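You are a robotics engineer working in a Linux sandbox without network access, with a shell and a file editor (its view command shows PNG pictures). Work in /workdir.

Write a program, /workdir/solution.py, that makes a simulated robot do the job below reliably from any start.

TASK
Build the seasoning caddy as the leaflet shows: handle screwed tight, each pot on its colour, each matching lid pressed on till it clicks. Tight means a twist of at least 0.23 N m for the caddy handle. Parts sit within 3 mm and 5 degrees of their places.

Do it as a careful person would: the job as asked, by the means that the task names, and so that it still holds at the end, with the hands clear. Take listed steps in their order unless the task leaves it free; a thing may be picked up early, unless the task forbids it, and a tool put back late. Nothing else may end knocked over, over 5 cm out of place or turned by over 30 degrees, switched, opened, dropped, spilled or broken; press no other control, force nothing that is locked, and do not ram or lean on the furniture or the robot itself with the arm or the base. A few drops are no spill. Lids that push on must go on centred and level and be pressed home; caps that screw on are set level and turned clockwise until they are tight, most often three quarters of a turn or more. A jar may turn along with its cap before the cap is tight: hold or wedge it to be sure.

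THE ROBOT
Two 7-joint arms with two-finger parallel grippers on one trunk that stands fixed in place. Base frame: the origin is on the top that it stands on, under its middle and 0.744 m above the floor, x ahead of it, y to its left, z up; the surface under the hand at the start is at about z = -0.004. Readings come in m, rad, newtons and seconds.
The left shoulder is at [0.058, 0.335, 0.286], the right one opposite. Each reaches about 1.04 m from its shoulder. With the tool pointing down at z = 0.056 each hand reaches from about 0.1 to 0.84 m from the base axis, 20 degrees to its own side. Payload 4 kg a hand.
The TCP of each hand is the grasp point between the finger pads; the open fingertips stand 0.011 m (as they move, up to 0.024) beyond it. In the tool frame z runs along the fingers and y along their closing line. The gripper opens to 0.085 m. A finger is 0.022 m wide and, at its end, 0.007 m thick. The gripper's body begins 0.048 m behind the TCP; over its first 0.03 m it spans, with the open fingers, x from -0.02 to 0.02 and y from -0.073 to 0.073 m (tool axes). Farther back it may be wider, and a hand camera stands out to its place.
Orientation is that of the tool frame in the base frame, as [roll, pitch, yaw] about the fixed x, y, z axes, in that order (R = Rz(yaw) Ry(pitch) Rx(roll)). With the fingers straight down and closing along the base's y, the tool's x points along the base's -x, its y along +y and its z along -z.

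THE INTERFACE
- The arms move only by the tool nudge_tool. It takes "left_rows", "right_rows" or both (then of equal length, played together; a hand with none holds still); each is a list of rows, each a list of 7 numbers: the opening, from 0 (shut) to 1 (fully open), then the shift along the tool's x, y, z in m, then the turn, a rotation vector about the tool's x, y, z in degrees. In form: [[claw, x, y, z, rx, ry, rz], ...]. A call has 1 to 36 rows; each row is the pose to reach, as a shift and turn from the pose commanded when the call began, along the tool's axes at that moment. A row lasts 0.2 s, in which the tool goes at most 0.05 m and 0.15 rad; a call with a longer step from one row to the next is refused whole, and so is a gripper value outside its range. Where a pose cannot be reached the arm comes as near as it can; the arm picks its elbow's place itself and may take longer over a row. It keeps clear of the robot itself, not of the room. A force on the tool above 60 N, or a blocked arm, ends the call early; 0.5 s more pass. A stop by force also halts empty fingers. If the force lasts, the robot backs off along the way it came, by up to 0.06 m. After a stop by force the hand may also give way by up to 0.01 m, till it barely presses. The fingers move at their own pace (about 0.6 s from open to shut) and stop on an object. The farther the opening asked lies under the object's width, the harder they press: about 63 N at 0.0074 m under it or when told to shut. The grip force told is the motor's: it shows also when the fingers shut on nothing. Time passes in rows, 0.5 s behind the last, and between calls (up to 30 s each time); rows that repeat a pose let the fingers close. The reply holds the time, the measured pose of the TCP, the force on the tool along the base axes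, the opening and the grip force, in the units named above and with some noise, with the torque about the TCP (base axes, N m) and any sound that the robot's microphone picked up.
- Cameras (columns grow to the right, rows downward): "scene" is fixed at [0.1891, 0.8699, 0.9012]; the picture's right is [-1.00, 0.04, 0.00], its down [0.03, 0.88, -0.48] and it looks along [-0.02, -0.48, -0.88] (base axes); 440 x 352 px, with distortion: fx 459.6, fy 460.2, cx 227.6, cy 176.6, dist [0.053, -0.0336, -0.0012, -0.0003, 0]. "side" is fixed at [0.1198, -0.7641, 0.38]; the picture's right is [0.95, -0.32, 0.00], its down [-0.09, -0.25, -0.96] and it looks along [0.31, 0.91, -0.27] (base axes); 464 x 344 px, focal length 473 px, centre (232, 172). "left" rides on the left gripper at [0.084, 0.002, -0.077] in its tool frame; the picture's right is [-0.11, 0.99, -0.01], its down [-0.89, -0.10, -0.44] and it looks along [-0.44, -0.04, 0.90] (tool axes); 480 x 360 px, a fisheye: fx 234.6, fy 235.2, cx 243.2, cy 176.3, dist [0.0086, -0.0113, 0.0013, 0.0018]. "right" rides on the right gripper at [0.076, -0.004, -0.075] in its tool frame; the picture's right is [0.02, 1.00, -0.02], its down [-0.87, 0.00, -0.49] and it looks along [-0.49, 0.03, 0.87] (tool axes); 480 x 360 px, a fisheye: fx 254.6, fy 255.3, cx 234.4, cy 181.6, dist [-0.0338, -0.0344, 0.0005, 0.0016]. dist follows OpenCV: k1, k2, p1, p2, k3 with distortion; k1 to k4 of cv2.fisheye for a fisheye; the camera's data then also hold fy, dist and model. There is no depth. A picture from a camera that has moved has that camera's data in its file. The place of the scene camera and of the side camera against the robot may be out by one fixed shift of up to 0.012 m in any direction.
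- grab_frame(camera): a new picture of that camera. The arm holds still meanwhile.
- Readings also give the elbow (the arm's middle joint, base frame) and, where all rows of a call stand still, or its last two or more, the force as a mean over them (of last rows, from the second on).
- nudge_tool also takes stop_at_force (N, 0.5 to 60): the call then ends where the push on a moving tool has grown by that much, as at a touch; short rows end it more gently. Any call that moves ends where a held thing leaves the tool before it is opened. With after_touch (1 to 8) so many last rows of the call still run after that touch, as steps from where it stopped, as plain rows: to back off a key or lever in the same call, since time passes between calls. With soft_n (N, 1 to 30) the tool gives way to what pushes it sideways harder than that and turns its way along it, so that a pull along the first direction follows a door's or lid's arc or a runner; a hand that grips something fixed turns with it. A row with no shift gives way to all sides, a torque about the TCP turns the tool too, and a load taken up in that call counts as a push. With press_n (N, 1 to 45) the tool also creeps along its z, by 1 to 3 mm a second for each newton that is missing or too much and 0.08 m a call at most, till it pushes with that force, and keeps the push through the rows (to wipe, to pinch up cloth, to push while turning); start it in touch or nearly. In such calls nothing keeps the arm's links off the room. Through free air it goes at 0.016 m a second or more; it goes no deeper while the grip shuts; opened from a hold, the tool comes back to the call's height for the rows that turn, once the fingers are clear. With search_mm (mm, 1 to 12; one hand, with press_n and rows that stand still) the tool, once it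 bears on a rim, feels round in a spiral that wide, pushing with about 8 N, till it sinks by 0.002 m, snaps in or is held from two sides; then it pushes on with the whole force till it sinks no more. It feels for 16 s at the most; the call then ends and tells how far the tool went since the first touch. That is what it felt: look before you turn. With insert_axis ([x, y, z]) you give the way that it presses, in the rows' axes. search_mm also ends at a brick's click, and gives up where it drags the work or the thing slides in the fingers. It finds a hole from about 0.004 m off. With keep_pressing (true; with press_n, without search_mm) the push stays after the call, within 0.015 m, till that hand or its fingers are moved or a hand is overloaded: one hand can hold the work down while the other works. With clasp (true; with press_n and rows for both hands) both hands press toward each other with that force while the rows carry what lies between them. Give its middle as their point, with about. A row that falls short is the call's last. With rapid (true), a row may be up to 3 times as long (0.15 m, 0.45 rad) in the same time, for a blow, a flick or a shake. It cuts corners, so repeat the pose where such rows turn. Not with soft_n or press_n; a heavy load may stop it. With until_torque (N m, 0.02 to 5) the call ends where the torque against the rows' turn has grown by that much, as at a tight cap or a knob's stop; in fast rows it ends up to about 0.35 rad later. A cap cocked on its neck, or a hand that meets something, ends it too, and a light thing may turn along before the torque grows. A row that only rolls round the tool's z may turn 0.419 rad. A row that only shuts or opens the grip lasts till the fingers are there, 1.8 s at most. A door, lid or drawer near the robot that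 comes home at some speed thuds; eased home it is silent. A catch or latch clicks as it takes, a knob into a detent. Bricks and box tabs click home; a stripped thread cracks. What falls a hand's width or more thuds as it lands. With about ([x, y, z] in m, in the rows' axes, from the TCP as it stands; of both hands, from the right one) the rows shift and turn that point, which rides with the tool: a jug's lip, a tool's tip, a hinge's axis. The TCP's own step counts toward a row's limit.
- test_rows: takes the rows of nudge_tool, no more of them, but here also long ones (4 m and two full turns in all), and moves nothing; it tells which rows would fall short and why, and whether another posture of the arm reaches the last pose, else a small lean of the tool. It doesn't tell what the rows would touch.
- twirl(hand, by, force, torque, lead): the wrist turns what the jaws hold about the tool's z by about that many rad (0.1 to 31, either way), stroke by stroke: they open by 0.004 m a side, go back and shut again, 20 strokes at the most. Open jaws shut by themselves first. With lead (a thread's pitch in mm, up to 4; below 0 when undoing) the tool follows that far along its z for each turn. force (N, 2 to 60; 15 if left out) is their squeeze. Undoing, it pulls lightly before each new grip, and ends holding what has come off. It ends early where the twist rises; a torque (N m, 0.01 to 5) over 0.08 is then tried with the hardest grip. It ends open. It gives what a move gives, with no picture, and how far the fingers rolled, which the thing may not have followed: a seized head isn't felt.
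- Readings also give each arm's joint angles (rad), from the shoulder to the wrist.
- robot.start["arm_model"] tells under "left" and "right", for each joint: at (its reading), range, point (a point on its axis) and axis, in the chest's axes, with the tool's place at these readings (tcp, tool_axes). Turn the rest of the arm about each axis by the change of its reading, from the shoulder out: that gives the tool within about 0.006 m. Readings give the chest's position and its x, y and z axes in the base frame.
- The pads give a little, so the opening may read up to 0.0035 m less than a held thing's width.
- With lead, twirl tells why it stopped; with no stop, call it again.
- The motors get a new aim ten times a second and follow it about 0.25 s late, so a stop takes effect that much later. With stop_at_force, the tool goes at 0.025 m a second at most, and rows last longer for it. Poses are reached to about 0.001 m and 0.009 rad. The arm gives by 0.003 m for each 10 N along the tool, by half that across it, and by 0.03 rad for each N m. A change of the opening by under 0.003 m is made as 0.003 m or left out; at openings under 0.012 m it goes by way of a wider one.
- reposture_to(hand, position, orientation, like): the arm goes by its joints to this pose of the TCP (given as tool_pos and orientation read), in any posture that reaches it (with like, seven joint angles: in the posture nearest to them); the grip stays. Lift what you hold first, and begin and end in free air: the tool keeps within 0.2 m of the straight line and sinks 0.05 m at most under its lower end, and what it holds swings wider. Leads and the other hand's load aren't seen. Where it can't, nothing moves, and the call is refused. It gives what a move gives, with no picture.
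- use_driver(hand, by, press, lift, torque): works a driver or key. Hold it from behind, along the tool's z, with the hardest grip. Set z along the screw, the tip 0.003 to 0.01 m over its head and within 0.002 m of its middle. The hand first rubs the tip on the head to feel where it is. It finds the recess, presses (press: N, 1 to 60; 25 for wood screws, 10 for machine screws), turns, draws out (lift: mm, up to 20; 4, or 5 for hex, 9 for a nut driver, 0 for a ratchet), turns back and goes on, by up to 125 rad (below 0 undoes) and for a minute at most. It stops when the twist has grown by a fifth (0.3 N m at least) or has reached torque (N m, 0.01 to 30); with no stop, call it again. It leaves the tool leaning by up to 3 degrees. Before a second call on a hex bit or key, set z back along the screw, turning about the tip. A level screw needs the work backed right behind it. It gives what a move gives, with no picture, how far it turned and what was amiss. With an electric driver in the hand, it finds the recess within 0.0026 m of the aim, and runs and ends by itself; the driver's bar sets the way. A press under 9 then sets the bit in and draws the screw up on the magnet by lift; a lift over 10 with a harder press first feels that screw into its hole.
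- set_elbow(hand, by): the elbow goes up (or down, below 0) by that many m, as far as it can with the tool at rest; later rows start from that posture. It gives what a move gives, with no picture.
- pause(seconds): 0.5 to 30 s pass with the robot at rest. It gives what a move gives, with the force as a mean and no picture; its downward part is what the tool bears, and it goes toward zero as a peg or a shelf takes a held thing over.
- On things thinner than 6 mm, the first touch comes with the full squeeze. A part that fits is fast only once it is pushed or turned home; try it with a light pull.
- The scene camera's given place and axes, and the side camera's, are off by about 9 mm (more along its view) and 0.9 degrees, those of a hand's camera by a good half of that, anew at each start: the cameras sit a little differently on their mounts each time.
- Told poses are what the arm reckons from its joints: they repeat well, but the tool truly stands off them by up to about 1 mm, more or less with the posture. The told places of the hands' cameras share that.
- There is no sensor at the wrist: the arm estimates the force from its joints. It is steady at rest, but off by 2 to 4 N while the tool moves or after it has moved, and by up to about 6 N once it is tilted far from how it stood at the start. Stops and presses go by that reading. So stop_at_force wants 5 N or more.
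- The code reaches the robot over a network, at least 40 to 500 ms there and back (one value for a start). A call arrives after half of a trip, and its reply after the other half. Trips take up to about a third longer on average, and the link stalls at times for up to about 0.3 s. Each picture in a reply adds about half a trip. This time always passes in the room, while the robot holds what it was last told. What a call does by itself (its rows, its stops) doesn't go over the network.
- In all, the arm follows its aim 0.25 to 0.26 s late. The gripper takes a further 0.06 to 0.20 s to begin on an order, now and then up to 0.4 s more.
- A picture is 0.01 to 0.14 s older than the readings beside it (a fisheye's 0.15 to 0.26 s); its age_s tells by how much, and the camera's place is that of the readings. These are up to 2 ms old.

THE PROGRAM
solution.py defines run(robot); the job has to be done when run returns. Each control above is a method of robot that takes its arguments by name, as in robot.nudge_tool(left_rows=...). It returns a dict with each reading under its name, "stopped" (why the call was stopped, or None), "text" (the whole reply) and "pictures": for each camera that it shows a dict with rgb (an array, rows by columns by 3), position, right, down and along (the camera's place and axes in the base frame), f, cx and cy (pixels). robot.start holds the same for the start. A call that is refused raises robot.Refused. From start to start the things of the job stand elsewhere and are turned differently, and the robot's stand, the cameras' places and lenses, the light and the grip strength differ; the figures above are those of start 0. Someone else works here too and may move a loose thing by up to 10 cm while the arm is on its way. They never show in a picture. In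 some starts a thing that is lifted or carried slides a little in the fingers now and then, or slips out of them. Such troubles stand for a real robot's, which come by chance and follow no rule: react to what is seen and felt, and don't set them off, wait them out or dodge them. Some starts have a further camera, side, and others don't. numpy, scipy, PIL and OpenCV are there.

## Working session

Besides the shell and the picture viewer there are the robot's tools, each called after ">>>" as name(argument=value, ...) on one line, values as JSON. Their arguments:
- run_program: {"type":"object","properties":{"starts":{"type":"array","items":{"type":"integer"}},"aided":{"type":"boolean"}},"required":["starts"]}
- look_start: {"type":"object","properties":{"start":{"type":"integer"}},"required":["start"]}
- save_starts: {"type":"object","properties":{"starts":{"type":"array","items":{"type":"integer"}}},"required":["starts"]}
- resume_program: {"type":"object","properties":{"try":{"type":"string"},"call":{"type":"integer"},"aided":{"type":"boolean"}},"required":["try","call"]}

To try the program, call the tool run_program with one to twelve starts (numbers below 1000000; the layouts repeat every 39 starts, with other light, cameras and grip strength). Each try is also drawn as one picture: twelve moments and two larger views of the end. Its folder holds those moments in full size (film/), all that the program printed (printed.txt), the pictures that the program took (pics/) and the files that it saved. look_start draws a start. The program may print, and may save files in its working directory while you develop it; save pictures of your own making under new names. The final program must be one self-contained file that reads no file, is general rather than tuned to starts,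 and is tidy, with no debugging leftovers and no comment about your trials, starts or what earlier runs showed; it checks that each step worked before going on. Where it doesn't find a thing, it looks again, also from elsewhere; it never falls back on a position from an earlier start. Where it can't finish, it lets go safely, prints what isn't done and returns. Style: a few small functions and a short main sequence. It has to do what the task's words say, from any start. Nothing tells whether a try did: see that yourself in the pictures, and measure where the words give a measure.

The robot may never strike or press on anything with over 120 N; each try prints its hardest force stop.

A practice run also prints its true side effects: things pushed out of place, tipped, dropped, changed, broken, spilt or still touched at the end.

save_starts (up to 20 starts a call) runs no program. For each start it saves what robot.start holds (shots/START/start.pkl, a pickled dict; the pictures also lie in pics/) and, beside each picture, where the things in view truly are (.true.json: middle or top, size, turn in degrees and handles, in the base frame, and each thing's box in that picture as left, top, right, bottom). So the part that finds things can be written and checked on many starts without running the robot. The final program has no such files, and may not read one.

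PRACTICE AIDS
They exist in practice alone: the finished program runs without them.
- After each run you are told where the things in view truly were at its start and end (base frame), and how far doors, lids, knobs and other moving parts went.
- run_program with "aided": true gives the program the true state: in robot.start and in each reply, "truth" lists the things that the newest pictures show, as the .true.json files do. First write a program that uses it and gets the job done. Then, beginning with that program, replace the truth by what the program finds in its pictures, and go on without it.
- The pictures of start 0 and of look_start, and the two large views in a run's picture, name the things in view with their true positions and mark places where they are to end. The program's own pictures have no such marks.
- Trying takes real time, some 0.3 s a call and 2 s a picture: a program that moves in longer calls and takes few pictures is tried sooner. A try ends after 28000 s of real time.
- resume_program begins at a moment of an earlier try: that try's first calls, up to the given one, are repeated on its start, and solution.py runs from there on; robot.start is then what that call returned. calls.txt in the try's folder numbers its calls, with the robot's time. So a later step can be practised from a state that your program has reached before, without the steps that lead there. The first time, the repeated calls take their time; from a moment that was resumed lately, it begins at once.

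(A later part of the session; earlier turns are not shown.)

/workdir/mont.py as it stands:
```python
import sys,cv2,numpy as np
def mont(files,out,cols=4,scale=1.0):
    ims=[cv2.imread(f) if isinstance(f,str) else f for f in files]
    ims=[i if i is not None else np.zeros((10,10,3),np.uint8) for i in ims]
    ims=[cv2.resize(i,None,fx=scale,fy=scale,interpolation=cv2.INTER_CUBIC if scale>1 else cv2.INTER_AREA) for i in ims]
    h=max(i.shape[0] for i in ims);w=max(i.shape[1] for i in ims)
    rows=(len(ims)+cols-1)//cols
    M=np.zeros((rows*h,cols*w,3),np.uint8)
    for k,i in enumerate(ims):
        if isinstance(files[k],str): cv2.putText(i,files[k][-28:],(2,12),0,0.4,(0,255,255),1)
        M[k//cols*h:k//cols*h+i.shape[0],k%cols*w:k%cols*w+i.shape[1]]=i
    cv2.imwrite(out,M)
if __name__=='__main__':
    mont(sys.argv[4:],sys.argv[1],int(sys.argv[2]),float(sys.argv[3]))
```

```bash
cd /workdir && cat src/70_*.py; cat dev/spy.py; cat dev/clumsy.py
```

```text
# ---------------------------------------------------------------- putting a part on

def study(bench, part):
    """Looks at the part from close by, until the hand that is to take it sees it where it was seen before."""
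    plan, views = best_plan(bench, part), []
    for attempt in range(4):
        arm = plan.arm
        views = bench.inspect(arm, part.middle(), yaw_of(part.pose @ plan.grasp), views[-4:])
        there, plan = bench.refind(part, views), best_plan(bench, part)
        dbg("PLAN", part.name, plan.arm.name, round(plan.cost, 1), angle(axis_of(part.pose @ plan.grasp), -Z).round(), angle(axis_of(plan.goal), -Z).round(), plan.grip.height, plan.final)  # DEV
        if there and (plan.arm is arm or attempt > 1) and plan.cost < IMPOSSIBLE:
            return plan
    raise Missing("no hand can get at it" if there else "it is not where it was")


def pick(bench, part, plan):
    """Takes the part, after a last look from just above it."""
    arm, closing = plan.arm, (part.pose @ plan.grasp)[:3, 1]
    back = shift(0.06 * unit(Z - closing[2] * closing))
    arm.opening = min(part.width() + SLACK, FULL_OPENING)
    bench.go(arm, back @ part.pose @ plan.grasp)
    views, part.views = part.views + [arm.look()], []
    refine(part, views, bench.parts)
    note(part, "approach", support([part], views[-1:], bench.parts))  # DEV
    if support([part], views[-1:], bench.parts)[0] < 0.35:
        raise Trouble("it has been moved")
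    grasp = part.pose @ plan.grasp
    arm.move(back @ grasp)
    if arm.touch(grasp, 0.004) and norm(origin(arm.pose - grasp)) > 0.002:
        arm.grip(part.width() + SLACK / 3)
        arm.touch(grasp)
    if norm(origin(arm.pose - grasp)) > 0.007:
        raise Trouble("something is in the fingers' way")
    part.pose = arm.pose @ shift(origin(inv(arm.pose) @ grasp) * (X + Z)) @ inv(plan.grasp)
    arm.squeeze(part)
    part.carried = True
    arm.move(shift(0.04 * Z) @ arm.aim, 0.008)


def measure_in_hand(part, view):
    """Finds how the part sits between the pads, where it may have slid or swung."""
    tool = view.arm.pose
    pivot = placed(part.frame(), part.grip.height * Z)[0]
    x, z, pitch = grid(*[np.arange(-14, 15) * MM] * 2, np.radians(np.arange(-30, 31, 3)))
    moves = about(pivot, rigid(rotated(tool, np.c_[x, 0 * x, z]), np.outer(pitch, tool[:3, 1])))
    before = part.pose  # DEV
    snap([part], [view], (), moves, 1.8 * np.hypot(x, z) ** 0.5 + 0.3 * abs(pitch) ** 0.5)
    fit([part], [view], (), (3, 2, 2), ((0.001, 0.0003, 0.001), (0.008, 0.015, 0.05 if part.shape.slab else 0.008)), tool)
    note(part, "in hand", support([part], [view], ()), "foot moved", (rotated(inv(tool), origin(part.pose - before)) * 1e3).round(1), np.degrees(rotated(inv(tool), rotvec_of(part.pose @ inv(before)))).round(1))  # DEV
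    if support([part], [view], ())[0] < 0.2:
        raise Trouble("it sits badly in the fingers")


def tool_for(arm, target):
    """The nearest tool pose that brings the held part to the target."""
    pose = arm.load.pose
    motion = swing(axis_of(pose), axis_of(target))
    if arm.load.shape.slab:
        motion = turn(Z, wrap(heading(target[:3, 0]) - heading((motion @ pose)[:3, 0]), 90)) @ motion
    return shift(origin(target)) @ motion @ shift(-origin(pose)) @ arm.pose


def bring(bench, part, plan):
    """Holds the part just over its goal, looking on the way down. Returns the part's goal."""
    arm, goal = plan.arm, plan.goal @ inv(plan.grasp)
    hover = shift((part.size * part.shape.entry * plan.final + 0.015) * Z)
    bench.go(arm, arm.overhead(plan.goal))
    for _ in range(4):
        view, before = arm.look(), arm.aim
        measure_in_hand(part, view)
        if plan.final:
            bench.track_caddy([view])
            goal = bench.seat(part)
        tool = tool_for(arm, hover @ goal)
        if norm(origin(tool - before)[:2]) > 0.01:
            bench.go(arm, arm.overhead(tool))
        arm.move(tool, 0.025)
        if norm(origin(tool - before)) < 0.004:
            break
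    return goal


def lower(arm, part, goal):
    """Lowers the part to its seat, feeling for the opening where it bears on a rim."""
    home = {HANDLE: 0.009, LID: 0.007}.get(part.shape, 0.003)
    for search in (4, 6, 8, 0):
        arm.touch(shift((origin(goal - part.pose)[2] - 0.006) * Z) @ arm.aim)
        height = origin(part.pose - goal)[2]
        dbg("LOWER", (origin(part.pose - goal) * 1e3).round(1))  # DEV
        on_rim = height > part.size * part.shape.entry - 0.005
        if height < home:
            return
        if search:
            arm.press(12, **{"search_mm": search} if on_rim or search == 6 else {})
    if on_rim or height > 0.02:
        raise Trouble("it does not go on")


def press_lid(arm, lid):
    """Presses ever harder until the lid has clicked."""
    for newtons, options in ((20, {}), (42, {}), (42, {"search_mm": 3}), (45, {})):
        arm.press(newtons, **options)
        if lid.clicked:
            break


def set_down(arm, level):
    """Lowers the held part until it rests, near this level."""
    arm.touch(shift((level - 0.02 - lowest(arm.load, arm.load.pose)) * Z) @ arm.aim, 0.003)


def let_go(arm):
    if arm.width > arm.opening + 0.001:
        arm.grip(arm.width + SLACK)
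    with contextlib.suppress(Blocked):
        arm.move(shift(0.03 * Z) @ arm.aim, 0.01)
    arm.rise()


def put_aside(bench, arm, part):
    """Sets a held part down on a free spot of the board, upright if it can."""
    rests = resting_poses(bench, part, np.array([np.eye(4), shift(-origin(part.pose)) @ part.pose]))
    tools = [about(origin(rest), turn(Z, SPINS)) @ rest @ inv(part.pose) @ arm.pose for rest in rests]
    costs = [strain(bench, part, rest, some)[bench.arms.index(arm)] + min(angle(axis_of(rest), Z), 8)
             for rest, some in zip(rests, tools)]
    for tool in np.vstack(tools)[np.argsort(costs, None)[:20:4]]:
        with contextlib.suppress(Blocked):
            bench.go(arm, shift(0.05 * Z) @ tool)
            return set_down(arm, origin(bench.base.pose)[2])


def transfer(bench, part, plan):
    """Picks the part up and puts it on the caddy, or on the board for a better grasp."""
    arm = plan.arm
    try:
        with bench.trying(arm, part.pose @ plan.grasp):
            pick(bench, part, plan)
        with bench.trying(arm, plan.goal):
            goal = bring(bench, part, plan)
            if not plan.final:
                return set_down(arm, origin(bench.base.pose)[2])
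            lower(arm, part, goal)
            if part.shape is LID:
                press_lid(arm, part)
    except Trouble:
        if arm.load:
            put_aside(bench, arm, part)
        raise
    finally:
        let_go(arm)


def check_seat(bench, part, views, proud):
    """Makes sure that the part sits in its place on the caddy, at most so much too high."""
    seat = bench.seat(part)
    if norm(origin(part.pose - seat)[:2]) > 0.01:
        raise Trouble("it is beside its place")
    part.pose = seat
    heights = np.arange(0, part.size * part.shape.entry + 0.004, MM)
    snap([part], views, bench.parts, shift(np.outer(heights, Z)), np.minimum(0.15, 20 * heights))
    fit([part], views, bench.parts, doubt=(0.002, (0.03, 0.03, 0.1)))
    offset = origin(part.pose - seat)
    note(part, "SEAT", support([part], views, bench.parts), (offset * 1e3).round(1))  # DEV
    if support([part], views, bench.parts)[0] < 0.2 or norm(offset[:2]) > 0.004 or offset[2] > proud or part.tilt() > 4.5:
        raise Trouble("it is not in its place")


def install(bench, part):
    """Puts the part on the caddy, if need be by way of the board."""
    for _ in range(3):
        plan = study(bench, part)
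        if plan.final and part.shape in (PLATE, HANDLE):
            bench.inspect_caddy(plan.arm, plan.goal)
        transfer(bench, part, plan)
        if plan.final:
            check_seat(bench, part, bench.inspect_caddy(plan.arm, plan.goal), {HANDLE: 0.01, LID: 0.004}.get(part.shape, 0.003))
            if part.shape is LID and not part.clicked:
                raise Trouble("it did not click")
            return bench.caddy.append(part)
    raise Trouble("there is no good grasp on it")


# ---------------------------------------------------------------- screwing the handle down

STROKE, LAST_BIT, SNUG, TIGHT = 160, 16, 0.36, 0.7


def square_plate(bench):
    """Turns the plate square with the base by pushing on one edge with the sides of both open fingers."""
    edge = shift([-bench.plate.size * PLATE.slab[0], 0, 0.002]) @ turn(Y, -8) @ DOWN @ shift([0.01, 0, -0.003])
    tools, off = bench.seat(bench.plate) @ turn(Z, [0, 90, 180, 270]) @ edge, shift(0.025 * X)
    room = clearance(tools @ off, gripper_boxes(FULL_OPENING), obstacles(bench, bench.plate)).clip(None, 0.015)
    merit = np.array([room + (arm.reaches(tools) & arm.reaches(tools @ off))
                      - 0.01 * abs(norm(arm.wrist(tools)) - 0.45) for arm in bench.arms])
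    arm, tool = bench.arms[merit.argmax() // 4], tools[merit.argmax() % 4]
    arm.opening = FULL_OPENING
    bench.go(arm, shift(0.05 * Z) @ tool @ off)
    if not arm.touch(tool @ off, 0.004):
        arm.move(tool, 0.002)
        arm.move(tool @ off, 0.008)
    arm.rise()


def plan_strokes(bench, handle):
    """The arm, and the tool pose in the base's frame from which it can best turn the handle by a stroke."""
    holds, extra = grasps(handle)
    pose = shift(0.002 * Z) @ bench.seat(handle)
    costs = (strain(bench, handle, pose, pose @ holds) + 5 * extra).reshape(len(bench.arms), len(SPINS), -1)
    costs = sum(np.roll(costs, step, 1) for step in range(len(SPINS) // 2 + 1)).reshape(len(bench.arms), -1)
    hand, start = np.unravel_index(costs.argmin(), costs.shape)
    if costs.min() > 3 * IMPOSSIBLE:
        raise Trouble("no hand can turn it")
    return bench.arms[hand], inv(bench.base.pose) @ pose @ holds[start]


def make_strokes(bench, handle, arm, start):
    """Turns the handle by a few strokes, pressing so that the base cannot turn along. Once it is snug, it gets a last
    slow bit. Tells whether the twist held through that."""
    turns = about(origin(bench.base.pose), turn(Z, -np.arange(181)))
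    arm.opening = handle.width() + 2 * SLACK
    bench.go(arm, shift(0.04 * Z) @ start)
    if arm.touch(start, 0.004):
        raise Trouble("something is in the fingers' way")
    for _ in range(5):
        arm.squeeze(handle, 0.012)
        tight = arm.screw(turns[5:STROKE + 1:5], SNUG) >= SNUG and arm.screw(turns[1:LAST_BIT + 1], TIGHT) > SNUG
        turned = int(np.degrees(norm(rotvec_of(inv(start) @ arm.pose))))
        arm.grip(handle.width() + SLACK)
        stroke_note(arm, handle, start, turned, tight)  # DEV
        if tight:
            return True
        arm.follow(turns[:turned + 1:5][::-1] @ start)
    return False


def tighten(bench, handle):
    """Screws the handle down. Between the strokes it looks that the plate's holes are still over the wells."""
    for _ in range(8):
        arm, grasp = plan_strokes(bench, handle)
        handle.pose = shift((origin(handle.pose) - origin(bench.base.pose)) * Z) @ bench.base.pose
        if abs(bench.plate_twist(bench.inspect_caddy(arm, bench.base.pose @ grasp))) > 1.5:
            dbg("SQUARING")  # DEV
            square_plate(bench)
            continue
        try:
            with bench.trying(arm, bench.base.pose @ grasp):
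                if make_strokes(bench, handle, arm, bench.base.pose @ grasp):
                    break
        finally:
            let_go(arm)
    else:
        print("The handle's twist could not be felt.")
    views = bench.inspect_caddy(arm, bench.base.pose @ grasp)
    handle.pose = bench.seat(handle)
    check_seat(bench, handle, views, 0.002)


# ---------------------------------------------------------------- the job

def persist(step, bench, part):
    """Tries the step until it works, looking around again when something is missing or it keeps failing."""
    lost, spreads = False, itertools.cycle((1, 1.4))
    for attempt in range(9):
        try:
            if lost:
                bench.look_around(part, next(spreads))
            return step(bench, part)
        except Trouble as trouble:
            print(f"The {part.name}: {trouble}.")
            lost = isinstance(trouble, Missing) or attempt % 3 == 2
    raise Trouble(f"the {part.name} keeps failing")


def run(robot):
    bench = Bench(robot)
    steps = [(step, part) for part in bench.loose() for step in (install, tighten)[:1 + (part.shape is HANDLE)]]
    try:
        bench.find_all()
        while steps:
            persist(steps[0][0], bench, steps[0][1])
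            steps.pop(0)
        print("The caddy is built.")
    except Trouble as trouble:
        print(f"Stopped, as {trouble}. Not done: {', '.join(f'{step.__name__} the {part.name}' for step, part in steps)}.")


# ================================================================ development only
import pickle as _pickle, time as _time
LOG, TRUTH, _print = [], {}, print
_DBG, _PKL = open("dbg.txt", "w", 1), open("log.pkl", "wb")


def dbg(*a):
    _DBG.write(" ".join(str(x) for x in a) + "\n")


def print(*a):
    dbg(*a); _print(*a)


np.set_printoptions(precision=4, suppress=True, linewidth=200)


def true_name(part):
    return {"base": "caddy base", "spacer": "wooden spacer", "plate": "four hole plate", "handle": "caddy handle"}.get(
        part.name, part.name.replace(" pot", " seasoning pot").replace(" lid", " pot lid"))


def note(part, what, *a):
    t = TRUTH.get(true_name(part))
    err = f"ERR{((part.middle() - t['centre']) * 1e3).round(1)} tt{t['tilt']}" + (f" dyaw{wrap(heading(part.pose[:3, 0]) - t['yaw'], 90):.1f}" if part.shape.slab else "") if t else ""
    dbg(f"* {what} {part.name} pic{len(LOG) - 1} {part.middle().round(4)} tilt{part.tilt():.1f}", err, *[f"{np.ravel(x)[0]:.2g}" if np.size(x) == 1 and not isinstance(x, str) else x for x in a])
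    if LOG and BENCH:
        _pickle.dump((what, part.name, snapshot(BENCH[0])), _PKL)


def snapshot(b):
    return dict(poses={p.name: p.pose for p in b.parts}, size=b.base.size, wells=b.wells, caddy=[p.name for p in b.caddy],
                mount={a.name: a.mount_error for a in b.arms}, palette={a.name: a.palette for a in b.arms})


BENCH, _init = [], Bench.__init__


def _bench_init(self, robot):
    _init(self, robot); BENCH[:] = [self]


Bench.__init__ = _bench_init


class Spy:
    def __init__(s, robot):
        s.r, s.start, s.Refused, s.n, s.last = robot, robot.start, robot.Refused, 0, robot.start
        s.note(robot.start)

    def note(s, r):
        for t in r.get("truth") or []:
            TRUTH[t["name"]] = t

    def __getattr__(s, name):
        def call(**k):
            s.n += 1
            try:
                r = getattr(s.r, name)(**k)
            except s.Refused as e:
                dbg(f"   #{s.n} {name} REFUSED {e}")
                raise
            s.note(r)
            h = k.get("hand") or k.get("camera") or ("left" if "left_rows" in k else "right")
            if name == "grab_frame":
                q = r if h + "_tool_pos" in r else s.last
                LOG.append(0)
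                _pickle.dump(dict(tag=str(s.n), hand=h, pic=r["pictures"][h], truth=r.get("truth"), p=q.get(h + "_tool_pos"),
                                o=q.get(h + "_orientation"), w=q.get(h + "_gripper_width")), _PKL)
                dbg(f"   #{s.n} pic {len(LOG) - 1} {h}")
            elif h + "_tool_pos" in r:
                s.last = r
                extra = [l[:150] for l in r["text"].split("\n") if not l.startswith(("left_", "right_", "chest", "time_s", "left joints", "right joints"))]
                opts = {a: b for a, b in k.items() if not a.endswith("rows") and a not in ("hand", "position", "orientation", "like")}
                dbg(f"   #{s.n} {name[:5]} {h[0]} {len(k.get(h + '_rows', []))} t{r['time_s']:.0f} p{r[h + '_tool_pos']} q{np.round(r[h + '_joint angles'], 2).tolist()}"
                      f" F{r[h + '_contact_force']} T{r[h + '_ft_torque']} w{r[h + '_gripper_width']} g{r[h + '_grasp_force']}", opts or "", extra or "")
            return r
        return call


_run = run


def run(robot):
    t0, c0 = _time.time(), _time.process_time()
    try:
        _run(Spy(robot))
    finally:
        import resource
        print("real", round(_time.time() - t0), "cpu", round(_time.process_time() - c0), "MB", resource.getrusage(0).ru_maxrss // 1000)
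        _PKL.close()


def yaws():
    return [(TRUTH[n]["centre"][:2] if n == "caddy base" else TRUTH[n]["centre"][2], TRUTH[n]["yaw"]) for n in ("caddy base", "four hole plate", "caddy handle") if n in TRUTH]


def stroke_note(arm, handle, start, turned, tight):
    if TRUTH and turned < 150:
        arm.look()
    dbg("STROKE", turned, tight, (origin(arm.pose - start) * 1e3).round(1), yaws() if turned < 150 else "")
    if TRUTH and tight and int(handle.size * 1e8) % 2:
        probe(arm, handle)


def probe(arm, handle):
    centre, out = origin(BENCH[0].base.pose), []
    def step(**k):
        r = arm.call("nudge_tool", **{arm.name + "_rows": [[arm.opening / FULL_OPENING, 0, 0, 0, 0, 0, a] for a in (1, 2, 3, 3, 3)]}, **k)
        out.append(r[arm.name + "_ft_torque"][2])
    if angle(axis_of(arm.pose), -Z) > 3:
        return
    arm.squeeze(handle, 0.012)
    y0 = TRUTH["caddy base"]["yaw"]
    for i in range(3):
        step(press_n=30, keep_pressing=True)
        arm.robot.grab_frame(camera=arm.name)
        out.append((round(wrap(TRUTH["caddy base"]["yaw"] - y0)), round(wrap(TRUTH["caddy handle"]["yaw"] - TRUTH["caddy base"]["yaw"]))))
        if abs(out[-1][0]) > 7:
            break
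    arm.aim = arm.pose
    arm.grip(handle.width() + SLACK)
    out.append("free")
    for i in range(3):
        step()
    dbg("PROBE", *out)
    arm.aim = arm.pose


# ================================================================ development only: drop parts on purpose to practise recovery
_bring, _DROPPED = bring, set()


def bring(bench, part, plan):
    rng = np.random.default_rng(int(part.size * 1e9) + len(part.name) * 7 + ord(part.name[0]))
    if part.name not in _DROPPED and rng.uniform() < (0.6 if part.colour == "wood" else 0.4):
        _DROPPED.add(part.name)
        arm = plan.arm
        arm.rise()
        pose = arm.route(arm.overhead(plan.goal), 10)[rng.integers(0, 11)]
        bench.go(arm, pose)
        if rng.uniform() < 0.12:
            raise Trouble("(put aside for practice)")
        dbg("DROP", part.name, origin(pose).round(3))
        if part.shape is not PLATE:
            wob = rng.normal(0, 1, 2); wob *= 7 / norm(wob)
            arm.robot.nudge_tool(**{arm.name + "_rows": [[arm.opening / FULL_OPENING + 0.2 * (i > 0), 0, 0, 0, *(wob * (i + 1)).tolist(), 0] for i in range(3)]})
            arm.robot.nudge_tool(**{arm.name + "_rows": [[arm.opening / FULL_OPENING, 0, 0, 0, *(-wob * (i + 1)).tolist(), 0] for i in range(3)]})
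        else:
            arm.robot.nudge_tool(**{arm.name + "_rows": [[arm.opening / FULL_OPENING + 0.2, 0, 0, 0, 0, 0, 0]]})
        arm.follow([arm.aim])
    return _bring(bench, part, plan)
```

```bash
cd /workdir && ls runs | grep 019; f=runs/019_start53/dbg.txt; grep -v '^   #' $f | grep -n -i -E 'white|DROP' | cut -c1-170 | head -70
```

```text
019_start41
019_start44
019_start49
019_start50
019_start53
019_start55
019_start58
019_start62
019_start68
019_start70
7:* survey white lid pic24 [0.3117 0.4564 0.0214] tilt0.0 ERR[-0.3  0.4  1.4] tt0 0.91
11:* survey white pot pic24 [0.302  0.5993 0.0386] tilt0.0 ERR[-1.   0.3  2.6] tt0 0.76
16:DROP spacer [0.253 0.254 0.26 ]
35:DROP plate [0.325 0.265 0.26 ]
115:* refind white pot pic96 [0.3021 0.5992 0.0384] tilt0.0 ERR[-2.9  0.2  2.4] tt0 0.5
116:* SOUGHT white pot pic96 [0.3049 0.5991 0.0381] tilt0.0 ERR[-0.1  0.1  2.1] tt0 0.7
117:PLAN white pot left 4.0 5.0 5.0 50 True
118:* refind white pot pic98 [0.3047 0.599  0.0371] tilt0.0 ERR[-0.3  0.   1.1] tt0 0.66
119:PLAN white pot left 4.0 5.0 5.0 50 True
120:* approach white pot pic99 [0.3047 0.5989 0.0374] tilt0.0 ERR[-0.3 -0.1  1.4] tt0 0.83
121:DROP white pot [0.313 0.557 0.26 ]
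122:The white pot: it slipped out of the fingers.
123:* refind white pot pic101 [0.311  0.5549 0.2288] tilt0.0 ERR[-109.   176.9  197.8] tt90 0
124:* SOUGHT white pot pic101 [0.1781 0.5849 0.0259] tilt88.1 ERR[-241.9  206.9   -5.1] tt90 0.42
125:PLAN white pot left 10.0 50.0 40.0 50 False
126:* refind white pot pic103 [0.1781 0.5852 0.027 ] tilt88.0 ERR[-241.9  207.2   -4. ] tt90 0
127:* SOUGHT white pot pic103 [0.0393 0.5773 0.0218] tilt87.9 ERR[-380.7  199.3   -9.2] tt90 0.25
128:PLAN white pot left 17.1 15.0 2.0 50 False
129:* refind white pot pic105 [0.041  0.5773 0.0226] tilt88.0 ERR[-379.   199.3   -8.4] tt90 0.034
130:* SOUGHT white pot pic105 [-0.0628  0.4456  0.0232] tilt102.4 ERR[-482.8   67.6   -7.8] tt90 0.25
131:PLAN white pot left 18.5 16.0 22.0 50 False
132:* refind white pot pic107 [-0.063   0.4469  0.0235] tilt102.5 ERR[-483.    68.9   -7.5] tt90 0
133:* SOUGHT white pot pic107 [0.0695 0.3432 0.0215] tilt91.9 ERR[-350.5  -34.8   -9.5] tt90 0.28
134:PLAN white pot right 1002.3 92.0 0.0 50 True
135:The white pot: it is not where it was.
140:* survey white lid pic131 [0.3142 0.4563 0.0219] tilt0.0 ERR[-0.8  0.3  1.9] tt0 0.91
141:* survey white pot pic131 [0.42   0.3788 0.0302] tilt89.3 ERR[ 0.   0.8 -0.8] tt90 0.71
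142:* refind white pot pic133 [0.4198 0.3789 0.0306] tilt89.1 ERR[-0.2  0.9 -0.4] tt90 0.73
143:PLAN white pot left 11.1 34.0 55.0 50 False
144:* approach white pot pic134 [0.4194 0.3796 0.0306] tilt89.1 ERR[-0.6  1.6 -0.4] tt90 0.63
145:The white pot: the left arm stopped short.
150:* survey white lid pic158 [0.3142 0.4565 0.0217] tilt0.0 ERR[-0.8  0.5  1.7] tt0 0.86
151:* survey white pot pic158 [0.4199 0.3791 0.0304] tilt90.0 ERR[-0.1  1.1 -0.6] tt90 0.71
152:* refind white pot pic160 [0.4198 0.3791 0.0306] tilt90.4 ERR[-0.2  1.1 -0.4] tt90 0.8
153:PLAN white pot left 12.6 35.0 55.0 50 True
154:* approach white pot pic161 [0.4199 0.379  0.0305] tilt90.6 ERR[-0.1  1.  -0.5] tt90 0.83
155:* in hand white pot pic162 [0.266  0.2822 0.2334] tilt26.5 ERR[0.  0.2 1.4] tt154 0.85 foot moved [-1.1  0.1 -1.1] [ 0.   0.1 -0. ]
157:* in hand white pot pic163 [0.2672 0.2953 0.0966] tilt0.1 ERR[ 0.2 -0.7  0.6] tt179 0.82 foot moved [-0.   0.3  0.2] [-0.1 -0.1  0.2]
162:* SEAT white pot pic165 [0.2681 0.293  0.0475] tilt0.7 ERR[-0.9  1.  -2.5] tt180 0.54 [-1.1 -0.4 -2.2]
193:* refind white lid pic188 [0.3143 0.4565 0.0214] tilt0.0 ERR[-0.7  0.5  1.4] tt0 0.89
194:PLAN white lid left 0.9 0.0 0.0 25 True
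195:* approach white lid pic189 [0.3142 0.4564 0.0217] tilt0.0 ERR[-0.8  0.4  1.7] tt0 0.94
196:DROP white lid [0.312 0.436 0.26 ]
197:The white lid: it slipped out of the fingers.
198:* refind white lid pic191 [0.3115 0.4369 0.2344] tilt0.0 ERR[-46.5   2.9 206.4] tt30 0.041
199:* SOUGHT white lid pic191 [0.3574 0.4352 0.0289] tilt29.8 ERR[-0.6  1.2  0.9] tt30 0.85
200:PLAN white lid left 1.4 25.0 5.0 25 True
201:* refind white lid pic193 [0.3576 0.435  0.0287] tilt30.1 ERR[-0.4  1.   0.7] tt30 0.75
202:PLAN white lid left 1.4 25.0 5.0 25 True
203:* approach white lid pic194 [0.3576 0.4349 0.0289] tilt29.8 ERR[-0.4  0.9  0.9] tt30 0.91
204:* in hand white lid pic195 [0.2696 0.2916 0.2338] tilt2.5 ERR[-0.4  0.6  0.8] tt2 0.72 foot moved [0.2 0.1 0. ] [-0.1 -0.1 -0. ]
206:* in hand white lid pic196 [0.269  0.2924 0.109 ] tilt0.0 ERR[-0.   0.4  1. ] tt1 0.54 foot moved [-0.3 -0.  -0.4] [-0.  -0.1 -0. ]
211:* SEAT white lid pic198 [0.2682 0.2924 0.0937] tilt0.9 ERR[-0.8  0.4  0.7] tt0 0.82 [-1.5  0.   6.4]
212:The white lid: it is not in its place.
213:* refind white lid pic200 [0.2682 0.2924 0.0937] tilt0.0 ERR[-0.8  0.4  0.7] tt0 0.52
214:PLAN white lid left 1.4 5.0 5.0 25 True
215:* approach white lid pic201 [0.2684 0.2926 0.0939] tilt0.0 ERR[-0.6  0.6  0.9] tt0 0.79
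216:* in hand white lid pic202 [0.2696 0.2915 0.2341] tilt2.4 ERR[-0.4  0.5  1.1] tt2 0.76 foot moved [-0.1  0.2 -0. ] [-0.1 -0.2 -0. ]
218:* in hand white lid pic203 [0.2693 0.2926 0.1084] tilt0.5 ERR[-0.7  0.6  1.4] tt0 0.56 foot moved [ 0.1 -0.  -0. ] [-0.  -0.1 -0. ]
222:* SEAT white lid pic205 [0.271  0.2912 0.0937] tilt0.9 ERR[-1.   0.2  0.7] tt0 0.8 [ 1.2 -1.2  6.4]
223:The white lid: it is not in its place.
225:* survey white lid pic229 [0.2718 0.2913 0.0947] tilt0.0 ERR[-0.2  0.3  1.7] tt0 0.4
226:* refind white lid pic231 [0.2717 0.2916 0.0941] tilt0.0 ERR[-0.3  0.6  1.1] tt0 0.54
227:PLAN white lid left 1.4 5.0 5.0 25 True
228:* approach white lid pic232 [0.2717 0.2916 0.0941] tilt0.0 ERR[-0.3  0.6  1.1] tt0 0.71
229:* in hand white lid pic233 [0.2701 0.2906 0.2337] tilt2.2 ERR[0.1 0.6 0.7] tt2 0.75 foot moved [-0.3  0.4  0. ] [-0.1 -0.2 -0. ]
231:* in hand white lid pic234 [0.2695 0.2924 0.1088] tilt0.1 ERR[-0.5  0.4  1.8] tt1 0.57 foot moved [ 0.1 -0.2 -0.3] [ 0.1 -0.   0. ]
235:* SEAT white lid pic236 [0.2694 0.2937 0.0932] tilt1.2 ERR[-0.6 -0.3  0.2] tt0 0.8 [-1.   1.4  5.8]
236:The white lid: it is not in its place.
237:* refind white lid pic238 [0.2694 0.2932 0.0929] tilt0.0 ERR[-0.6 -0.8 -0.1] tt0 0.45
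```

```bash
cd /workdir && for s in 53 55 58 49 50 70 62 41 44 68; do echo == $s; grep -E '^(STROKE|PROBE|SQUARING|The handle.s)' runs/019_start$s/dbg.txt | cut -c1-200 | grep -v '^STROKE 1[56][0-9] False'; done
```

```text
== 53
STROKE 40 True [-0.4  0.8  0.7] [([0.299, 0.33], -78.0), (0.06, -78.0), (0.106, -135.0)]
PROBE 0.8 (0, -59) 0.69 (0, -62) 0.77 (0, -64) free 0.09 0.1 0.06
== 55
STROKE 109 True [ 0.1  1.  -0.7] [([0.267, 0.088], -90.0), (0.061, -1.0), (0.107, 14.0)]
== 58
STROKE 29 True [-0.1  0.5 -0.8] [([0.283, 0.328], -76.0), (0.061, -166.0), (0.109, -13.0)]
PROBE 0.48 (0, 62) 0.5 (0, 62) 0.31 (0, 61) free -0.04 0.0 0.04
== 49
== 50
STROKE 108 False [ 1.6  1.1 -0.5] [([0.338, -0.224], -82.0), (0.065, -172.0), (0.122, 167.0)]
STROKE 18 True [-0.9 -0.6 -0.2] [([0.339, -0.222], -79.0), (0.064, -169.0), (0.117, 149.0)]
== 70
SQUARING
STROKE 113 True [-0.1 -0.1 -1. ] [([0.32, 0.126], -95.0), (0.056, -95.0), (0.103, -18.0)]
== 62
STROKE 122 False [ 0.3  0.7 -0.5] [([0.302, -0.226], -91.0), (0.061, -2.0), (0.106, 157.0)]
STROKE 5 True [ 0.8  1.  -0.4] [([0.302, -0.225], -87.0), (0.061, 2.0), (0.106, 152.0)]
== 41
SQUARING
STROKE 78 True [ 0.3 -2.2 -0.3] [([0.332, -0.257], -85.0), (0.06, -175.0), (0.105, 90.0)]
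== 44
STROKE 113 False [ 0.7  1.5 -1.5] [([0.311, 0.118], -93.0), (0.06, 176.0), (0.108, -108.0)]
STROKE 3 True [0.8 2.5 0.5] [([0.311, 0.12], -92.0), (0.06, 177.0), (0.108, -110.0)]
== 68
SQUARING
STROKE 57 True [ 0.5 -0.4 -0. ] [([0.302, 0.149], -85.0), (0.069, -175.0), (0.12, 76.0)]
PROBE 0.69 (-1, 160) 0.84 (-1, 157) 0.83 (-1, 155) free 0.31 0.21 0.15
```

```bash
cd /workdir && cat dev/off.py; cat show.py; cat t15.py; python3 show.py 19_53 0.8 "[159,160,161,162,164,165]"
```

```text
import sys,glob,pickle,time,types
sys.path.insert(0,'/workdir')
import os
os.environ['OPENBLAS_NUM_THREADS']='1'
from show import load,rundir
from mont import mont
for f in sorted(glob.glob('/workdir/src/*.py')): exec(compile(open(f).read(),f,'exec'))
cv2.setNumThreads(1)
def note(*a): pass
def dbg(*a): pass
np.set_printoptions(precision=2,suppress=True,linewidth=200)
def fake_arms(s=0):
    r=types.SimpleNamespace(start=pickle.load(open(f'/workdir/shots/{s%39}/start.pkl','rb')))
    A={n:Arm(r,n) for n in('left','right')}
    return A
def mkview(A,l):
    a=A[l['hand']]; a.width=l['w']; a.pose=rigid(np.array(l['p']),Rotation.from_euler('xyz',l['o']).as_rotvec()); return View(a,l['pic'])
def truths(L):
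    T={}
    for l in L:
        for t in l['truth'] or []: T[t['name']]=t
    return T
def draw(v,parts,k=2,mask=False,crop=None):
    im=v.picture['rgb'][...,::-1].copy()
    if mask: im[...,0][v.free==0]=120
    im=cv2.resize(im,None,fx=k,fy=k,interpolation=cv2.INTER_CUBIC)
    for p in parts:
        if p.pose is None: continue
        P=edge_offsets(p,v,parts,2)[0]
        for u in v.pixels(P)-BORDER: cv2.circle(im,tuple(((u+.5)*k*8-4).astype(int).tolist()),6,(255,255,0),-1,cv2.LINE_AA,3)
    if crop is not None:
        u=v.pixels(crop[0][None])[0]-BORDER; im=cv2.getRectSubPix(im,(crop[1]*k,crop[1]*k),(float(u[0]*k),float(u[1]*k)))
    return cv2.rotate(im,cv2.ROTATE_180)
def read_pal(base,VS):
    ring=circle(12,WELL_FLOOR*Z)[0]
    spots=np.array([w+ring for w in WELLS]+[circle(13,18*Z)[0][:len(ring)]])
    out={}
    for arm in {v.arm for v in VS}:
        use=nearest([v for v in VS if v.arm is arm],base.middle(),5)
        tints=np.median([v.tones.reshape(-1,3)[v.index(v.inside(v.pixels(placed(base.frame(),spots)))),1:] for v in use],(0,2))
        order=max(itertools.permutations(range(4)),key=lambda o:np.sum(tints[list(o)]*[[-1,0],[1,0],[0,-1],[0,0]]))
        arm.palette=dict(zip(COLOURS+('wood',),map(tuple,tints[list(order)+[4]])))
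    return order
def all_parts(size):
    P=[Part('four hole plate',PLATE),Part('caddy handle',HANDLE)]+[Part(c+' pot lid',LID,c) for c in COLOURS]+[Part(c+' seasoning pot',POT,c) for c in COLOURS]+[Part('wooden spacer',SPACER)]
    for p in P: p.size=size
    return P
def scene(d):
    L=pickle.load(open(d+'/log.pkl','rb')); A=fake_arms(); VS=[mkview(A,l) for l in L]; T=truths(L)
    base=Part('caddy base',BASE); base.pose,base.size,me=pickle.load(open('cal.pkl','rb'))[d]
    for n in A: A[n].mount_error=me[n]
    read_pal(base,VS); return A,VS,T,base
def true_name(part):
    return {"base": "caddy base", "spacer": "wooden spacer", "plate": "four hole plate", "handle": "caddy handle"}.get(
        part.name, part.name.replace(" pot", " seasoning pot").replace(" lid", " pot lid"))
def new_bench():
    b=Bench(types.SimpleNamespace(start=pickle.load(open(f'/workdir/shots/0/start.pkl','rb')))); b.A={a.name:a for a in b.arms}; b.P={p.name:p for p in b.parts}; return b
def restore(b,st):
    for p in b.parts: p.pose,p.size=st['poses'][p.name],st['size']
    b.wells=st['wells']; b.caddy=[b.P[n] for n in st['caddy']]
    for a in b.arms: a.mount_error,a.palette=st['mount'][a.name],st['palette'][a.name]
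def survey_scene(d):
    "bench calibrated afresh from the first 17 pictures of a run"
    L=load(d)
    n=next((i+1 for i,l in enumerate(L) if 'states' in l),17); L=L[max(0,n-(17 if int(d[5:8])<16 else 25)):n]
    b=new_bench(); VS=[mkview(b.A,l) for l in L]; T=truths(L)
    b.spot_base(VS[0],np.array([.32,L[0]['p'][1],.012])); b.calibrate(VS[1:]); return b,VS[1:],T
def scenes():
    return [d for d in sorted(glob.glob('runs/0*')) if int(d[5:8])>=12 and d not in('runs/012_start0',) and os.path.exists(d+'/log.pkl') and os.path.getsize(d+'/log.pkl')>8e6 and not os.path.exists(d+'/skip')]
import pickle,cv2,sys,glob
from mont import mont
def rundir(run):
    a,_,b=str(run).partition('_'); return sorted(glob.glob(f'runs/{int(a):03d}_start{b or "*"}'))[0]
def load(run):
    f=open((run if str(run).startswith('runs') else rundir(run))+'/log.pkl','rb'); L=[]
    while True:
        try: x=pickle.load(f)
        except Exception: return L
        if isinstance(x,list): return x
        if isinstance(x,dict): L.append(x)
        else: L[-1].setdefault('states',[]).append(x)
if __name__=='__main__':
    L=load(sys.argv[1]); sc=float(sys.argv[2]); idx=eval(sys.argv[3]) if len(sys.argv)>3 else range(len(L))
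    ims=[]
    for i in idx:
        im=cv2.rotate(L[i]['pic']['rgb'][...,::-1],cv2.ROTATE_180) if L[i]['pic'].get('model')=='fisheye' else L[i]['pic']['rgb'][...,::-1].copy()
        cv2.putText(im,f"{i} {L[i]['tag']}",(2,12),0,0.45,(0,255,255),1); ims.append(im)
    print(len(L))
    mont(ims,'v/a.png',int(round(4/sc)),sc)
exec(open('dev/off.py').read())
L=load('18_19'); b=Bench(types.SimpleNamespace(start=pickle.load(open(f'shots/19/start.pkl','rb')))); b.P={p.name:p for p in b.parts}; b.A={a.name:a for a in b.arms}; p=b.P['handle']
restore(b,L[46]['states'][-1][2]); v=mkview(b.A,L[46]); a=b.A['right']; a.load=p
b.go=lambda arm,pose: print(origin(pose),angle(axis_of(pose),-Z)); set_down=lambda *a: None
put_aside(b,a,p)
def note(p,*a): print(p.name,p.middle()*1e3,heading(p.pose[:3,0]),*a)
VS=[mkview(b.A,l) for l in L[48:72]]; b.track_caddy(nearest(VS,b.base.middle(),4))
292
```

View /workdir/v/a.png

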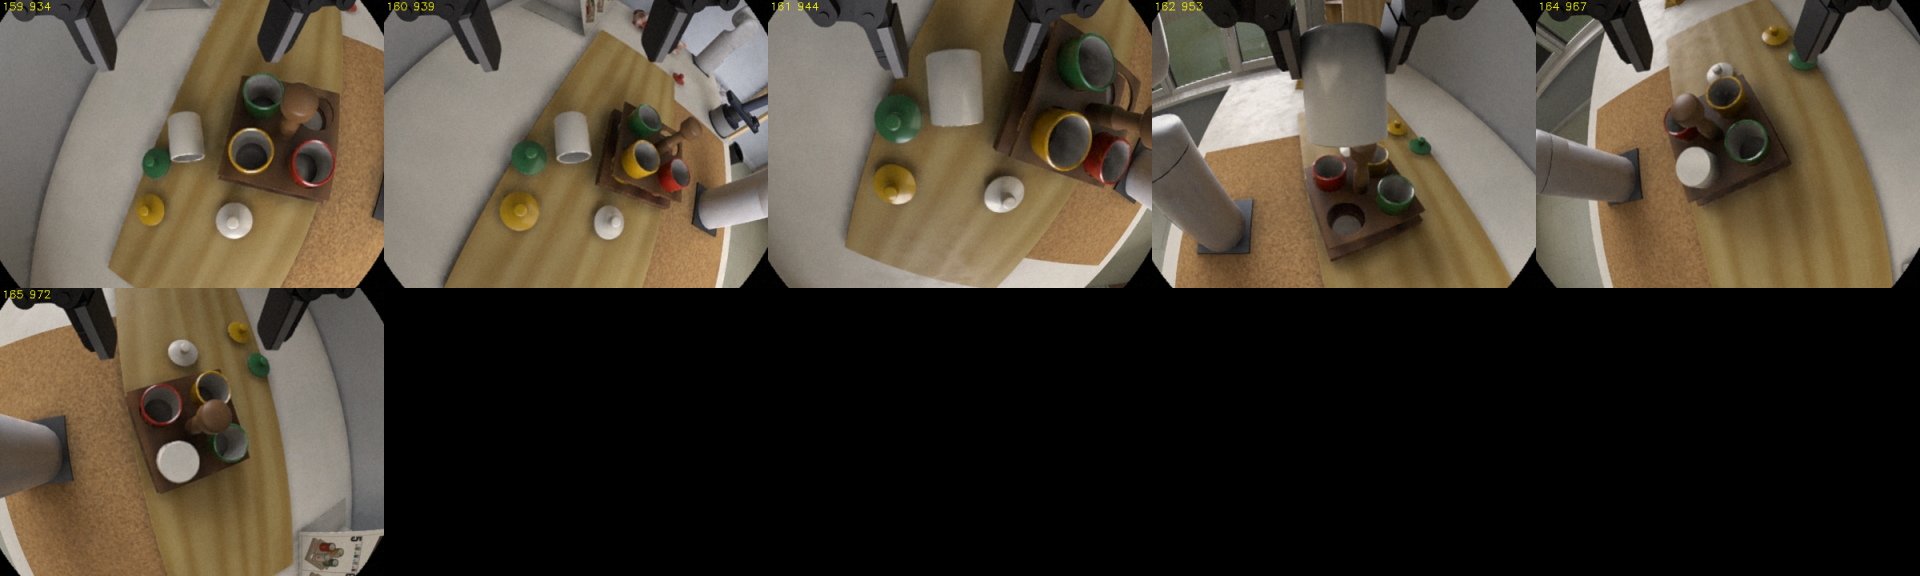

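```bash
cd /workdir && for s in 55 58; do echo == $s; grep -E '^\* SEAT.*pot' runs/019_start$s/dbg.txt | cut -c1-150; done; for s in 53 58 68 41 44 62 55 50 49; do echo == $s; grep -n -B400 'stopped short' runs/019_start$s/dbg.txt | grep -E -i 'out of reach|stopped|blocked' | grep -v 'stop_at_force\|until_torque' | cut -c1-330 | head -6; done
```

```text
== 55
* SEAT green pot pic110 [0.3001 0.1222 0.0528] tilt1.4 ERR[-1.9 -0.8  2.8] tt0 0.83 [-1.  -0.8  1.8]
* SEAT red pot pic127 [0.234  0.1244 0.0513] tilt2.5 ERR[-1.  -0.6 -1.7] tt174 0.66 [ 0.2 -0.6  0.5]
* SEAT yellow pot pic134 [0.3011 0.0577 0.0512] tilt0.2 ERR[-0.9  0.7  1.2] tt0 0.79 [-0.1  0.5  0.3]
* SEAT white pot pic144 [0.2338 0.0573 0.0515] tilt0.3 ERR[-1.2  0.3  1.5] tt0 0.8 [-0.  -0.5  0.6]
== 58
* SEAT green pot pic76 [0.3101 0.3714 0.0516] tilt0.6 ERR[0.1 0.4 0.6] tt0 0.85 [0.3 1.3 1.1]
* SEAT red pot pic83 [0.3253 0.3023 0.0509] tilt0.5 ERR[ 0.3  0.3 -0.1] tt0 0.77 [-0.6  0.6  0.4]
* SEAT yellow pot pic90 [0.2415 0.3539 0.0512] tilt0.9 ERR[0.5 0.9 0.2] tt0 0.85 [-0.3 -0.1  0.7]
* SEAT white pot pic119 [0.2585 0.2871 0.0502] tilt1.9 ERR[ 0.5  1.1 -0.8] tt180 0.65 [ 0.3  2.2 -0.5]
== 53
967-   #823 nudge l 33 t2003 p[0.4207, 0.3785, 0.1025] q[-0.48, 0.67, -0.99, 2.52, 1.8, 1.03, 0.55] F[-0.1, -2.4, 0.8] T[0.32, -0.01, 0.12] w0.0592 g0.0  ['left hand out of reach, approached as far as the arm can: row 18 (row 18: joint 4 at its end (1 is at the shoulder); short by 0.002 m and 0.105 rad)']
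970:The white pot: the left arm stopped short.
== 58
846-   #717 nudge r 33 t1535 p[0.3504, 0.0602, 0.0964] q[0.55, 1.1, -0.86, 2.53, 2.57, 1.59, -2.24] F[-0.7, 1.1, 0.0] T[0.29, 0.01, -0.37] w0.0601 g0.0  ['right hand out of reach, approached as far as the arm can: row 11 (row 11: joint 4 at its end (1 is at the shoulder); short by 0.001 m and 0.07 rad)']
849:The white pot: the right arm stopped short.
== 68
548-   #476 nudge l 5 t1239 p[0.6668, 0.3742, 0.2246] q[0.04, 0.77, 0.01, 0.99, 0.22, 1.38, 0.85] F[-4.3, -0.1, -13.6] T[0.16, -0.52, -0.17] w0.0335 g0.1  ['stops so far: 1, the hardest at 94 N', 'stopped in row 4 (left hand): the force on the tool passed its limit at 94 N (the readings are from after the stop); the commanded po
551:The spacer: the left arm stopped short.
== 41
== 44
== 62
== 55
== 50
== 49
```

```bash
cd /workdir && sed -n 505,560p runs/019_start68/dbg.txt | cut -c1-175 | grep -v ' pic [0-9]' | awk 'NR>14' ; ls runs/019_start68 runs/019_start68/film
```

```text
* survey red lid pic95 [ 0.22   -0.2154  0.0197] tilt14.4 ERR[ 0.   0.6 -0.3] tt16 0.78
* survey yellow lid pic95 [0.4292 0.0291 0.027 ] tilt0.0 ERR[-0.8  0.1  1. ] tt0 0.86
* survey white lid pic95 [0.3686 0.2743 0.0272] tilt0.0 ERR[-0.4  0.3  1.2] tt0 0.95
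* survey green pot pic95 [0.1826 0.3941 0.0339] tilt0.0 ERR[-0.4  1.1  1.9] tt0 0.63
* survey red pot pic95 [0.1648 0.2456 0.0341] tilt0.0 ERR[-0.2  0.6  2.1] tt0 0.75
* survey yellow pot pic95 [0.478  0.1697 0.0401] tilt19.7 ERR[-0.   0.7  1.1] tt21 0.78
* survey white pot pic95 [0.394  0.4967 0.0328] tilt0.0 ERR[-0.   0.7  0.8] tt0 0.65
* survey spacer pic95 [0.6552 0.3869 0.0104] tilt91.0 ERR[ 0.2 -0.1  0.4] tt90 0.77
   #460 nudge r 1 t1185 p[0.2079, -0.1954, 0.2597] q[0.7, 0.14, -0.02, 1.97, -0.0, 1.46, 1.96] F[0.7, 0.6, 1.1] T[-0.02, 0.01, 0.26] w0.0853 g0.0  
   #461 repos r 0 t1191 p[0.2457, -0.2226, 0.2931] q[0.61, -0.04, 0.1, 1.97, -0.0, 1.42, 0.19] F[2.9, 1.2, 2.8] T[-0.24, 0.35, -0.05] w0.0853 g0.1  
   #462 repos r 0 t1197 p[0.2888, -0.258, 0.3258] q[0.25, -0.16, -0.04, 1.94, -0.01, 1.36, -1.56] F[2.0, 0.7, 1.6] T[-0.15, 0.32, 0.09] w0.0853 g0.0  
   #463 repos l 0 t1200 p[0.3023, 0.5456, 0.3039] q[-0.83, 0.04, 0.01, 1.84, -0.12, 1.24, -0.58] F[0.8, 2.1, -2.2] T[-0.41, 0.14, 0.02] w0.0853 g0.0  
   #464 repos l 0 t1204 p[0.4577, 0.5282, 0.2817] q[-0.64, 0.31, -0.02, 1.59, -0.24, 1.2, 0.4] F[0.9, 1.6, -1.8] T[-0.56, 0.07, -0.06] w0.0853 g0.1  
   #465 repos l 0 t1208 p[0.6249, 0.4428, 0.2602] q[-0.41, 0.63, -0.04, 1.19, -0.33, 1.28, 1.37] F[2.1, 0.0, -0.9] T[-0.26, 0.24, -0.1] w0.0853 g0.1  
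   #466 nudge l 2 t1209 p[0.6252, 0.4427, 0.212] q[-0.46, 0.67, -0.06, 1.31, -0.43, 1.15, 1.51] F[1.0, 1.7, 0.6] T[-0.34, 0.18, -0.31] w0.0853 g0.5  
   #467 nudge l 1 t1210 p[0.6251, 0.4431, 0.2116] q[-0.46, 0.67, -0.06, 1.31, -0.43, 1.15, 1.5] F[1.8, 1.7, -1.4] T[-0.43, 0.18, -0.31] w0.0853 g0.0  
   #469 nudge l 2 t1212 p[0.6253, 0.4429, 0.26] q[-0.4, 0.63, -0.02, 1.18, -0.35, 1.3, 1.39] F[1.9, 2.2, -2.5] T[-0.49, 0.11, -0.21] w0.0853 g0.1  
   #470 repos l 0 t1214 p[0.617, 0.3303, 0.2599] q[0.12, 0.49, 0.01, 1.41, 0.23, 1.06, 0.71] F[2.1, 1.7, -0.2] T[-0.32, 0.25, -0.01] w0.0853 g0.1  
   #471 nudge l 2 t1216 p[0.6164, 0.3306, 0.2099] q[0.17, 0.51, 0.04, 1.56, 0.31, 0.85, 0.61] F[2.4, 0.5, -0.4] T[-0.08, 0.16, -0.1] w0.0853 g0.0  
   #472 nudge l 1 t1217 p[0.6163, 0.3307, 0.21] q[0.17, 0.51, 0.04, 1.56, 0.31, 0.86, 0.62] F[2.5, 0.9, -0.1] T[-0.15, 0.19, -0.12] w0.0853 g0.0  
* refind spacer pic97 [0.6551 0.3869 0.0105] tilt90.3 ERR[ 0.1 -0.1  0.5] tt90 0.84
PLAN spacer left 33.2 25.0 65.0 17 True
   #474 nudge l 2 t1235 p[0.6161, 0.3304, 0.26] q[0.11, 0.48, 0.0, 1.41, 0.23, 1.06, 0.71] F[0.1, 0.7, -1.9] T[-0.21, -0.2, -0.24] w0.0335 g0.0  
   #475 repos l 0 t1238 p[0.663, 0.373, 0.2627] q[0.03, 0.84, 0.01, 0.73, 0.19, 1.66, 0.94] F[-10.9, -1.3, -1.0] T[0.07, -1.97, -1.01] w0.0335 g0.1  
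   #476 nudge l 5 t1239 p[0.6668, 0.3742, 0.2246] q[0.04, 0.77, 0.01, 0.99, 0.22, 1.38, 0.85] F[-4.3, -0.1, -13.6] T[0.16, -0.52, -0.17] w0.0335 g0.1  ['stops so far: 1, the h
   #477 nudge l 4 t1241 p[0.6701, 0.377, 0.2675] q[0.05, 0.81, 0.02, 0.79, 0.22, 1.58, 0.87] F[-3.8, 2.3, -2.4] T[-0.28, -0.56, -0.46] w0.0335 g0.1  ['stops so far: 1, the har
   #478 nudge l 1 t1242 p[0.6701, 0.3765, 0.2731] q[0.04, 0.8, 0.02, 0.78, 0.22, 1.59, 0.88] F[-3.2, -1.0, -4.0] T[0.38, -0.54, -0.47] w0.0335 g0.0  ['stops so far: 1, the har
The spacer: the left arm stopped short.
   #479 repos l 0 t1264 p[0.6309, 0.3669, 0.2604] q[0.04, 0.58, 0.0, 1.24, 0.22, 1.22, -0.75] F[1.3, 2.2, -1.7] T[-0.38, 0.02, 0.13] w0.0335 g0.1  ['stops so far: 1, the harde
   #480 repos l 0 t1270 p[0.5941, 0.3601, 0.2599] q[0.06, 0.43, 0.02, 1.5, 0.21, 1.01, -2.36] F[1.3, 2.5, -1.5] T[-0.29, 0.11, -0.04] w0.0335 g0.0  ['stops so far: 1, the hard
   #481 nudge l 2 t1271 p[0.594, 0.3592, 0.2098] q[0.11, 0.46, 0.04, 1.66, 0.32, 0.8, -2.49] F[-0.4, 1.5, -1.5] T[-0.43, -0.11, 0.02] w0.0335 g0.1  ['stops so far: 1, the hard
   #482 nudge l 1 t1272 p[0.5942, 0.3593, 0.21] q[0.11, 0.46, 0.04, 1.66, 0.32, 0.8, -2.49] F[-0.3, 1.7, -1.4] T[-0.46, -0.1, 0.02] w0.0848 g0.1  ['stops so far: 1, the hardes
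   #484 nudge l 2 t1274 p[0.5942, 0.3599, 0.2602] q[0.05, 0.43, 0.0, 1.51, 0.22, 1.01, -2.37] F[1.6, 3.4, -2.0] T[-0.43, 0.13, -0.08] w0.0848 g0.0  ['stops so far: 1, the hard
   #485 repos l 0 t1277 p[0.6042, 0.4696, 0.2602] q[-0.43, 0.61, 0.01, 1.22, -0.35, 1.3, -1.69] F[2.4, 1.9, -0.6] T[-0.47, 0.04, -0.12] w0.0848 g0.0  ['stops so far: 1, the ha
   #486 nudge l 2 t1278 p[0.6045, 0.47, 0.1994] q[-0.51, 0.66, -0.04, 1.36, -0.46, 1.14, -1.54] F[1.5, 2.6, 0.4] T[-0.43, 0.06, -0.12] w0.0848 g0.1  ['stops so far: 1, the har
   #487 nudge l 1 t1279 p[0.6043, 0.4696, 0.1998] q[-0.51, 0.66, -0.04, 1.36, -0.46, 1.14, -1.54] F[1.5, 2.7, 0.1] T[-0.44, 0.09, -0.11] w0.0848 g0.0  ['stops so far: 1, the h
runs/019_start68:
calls.txt
dbg.txt
film
film.png
log.pkl
pics
printed.txt
solution.py

runs/019_start68/film:
00_0s.png
01_74s.png
02_132s.png
03_304s.png
04_607s.png
05_875s.png
06_1200s.png
07_1480s.png
08_2032s.png
09_2773s.png
10_3078s.png
11_3578s.png
```

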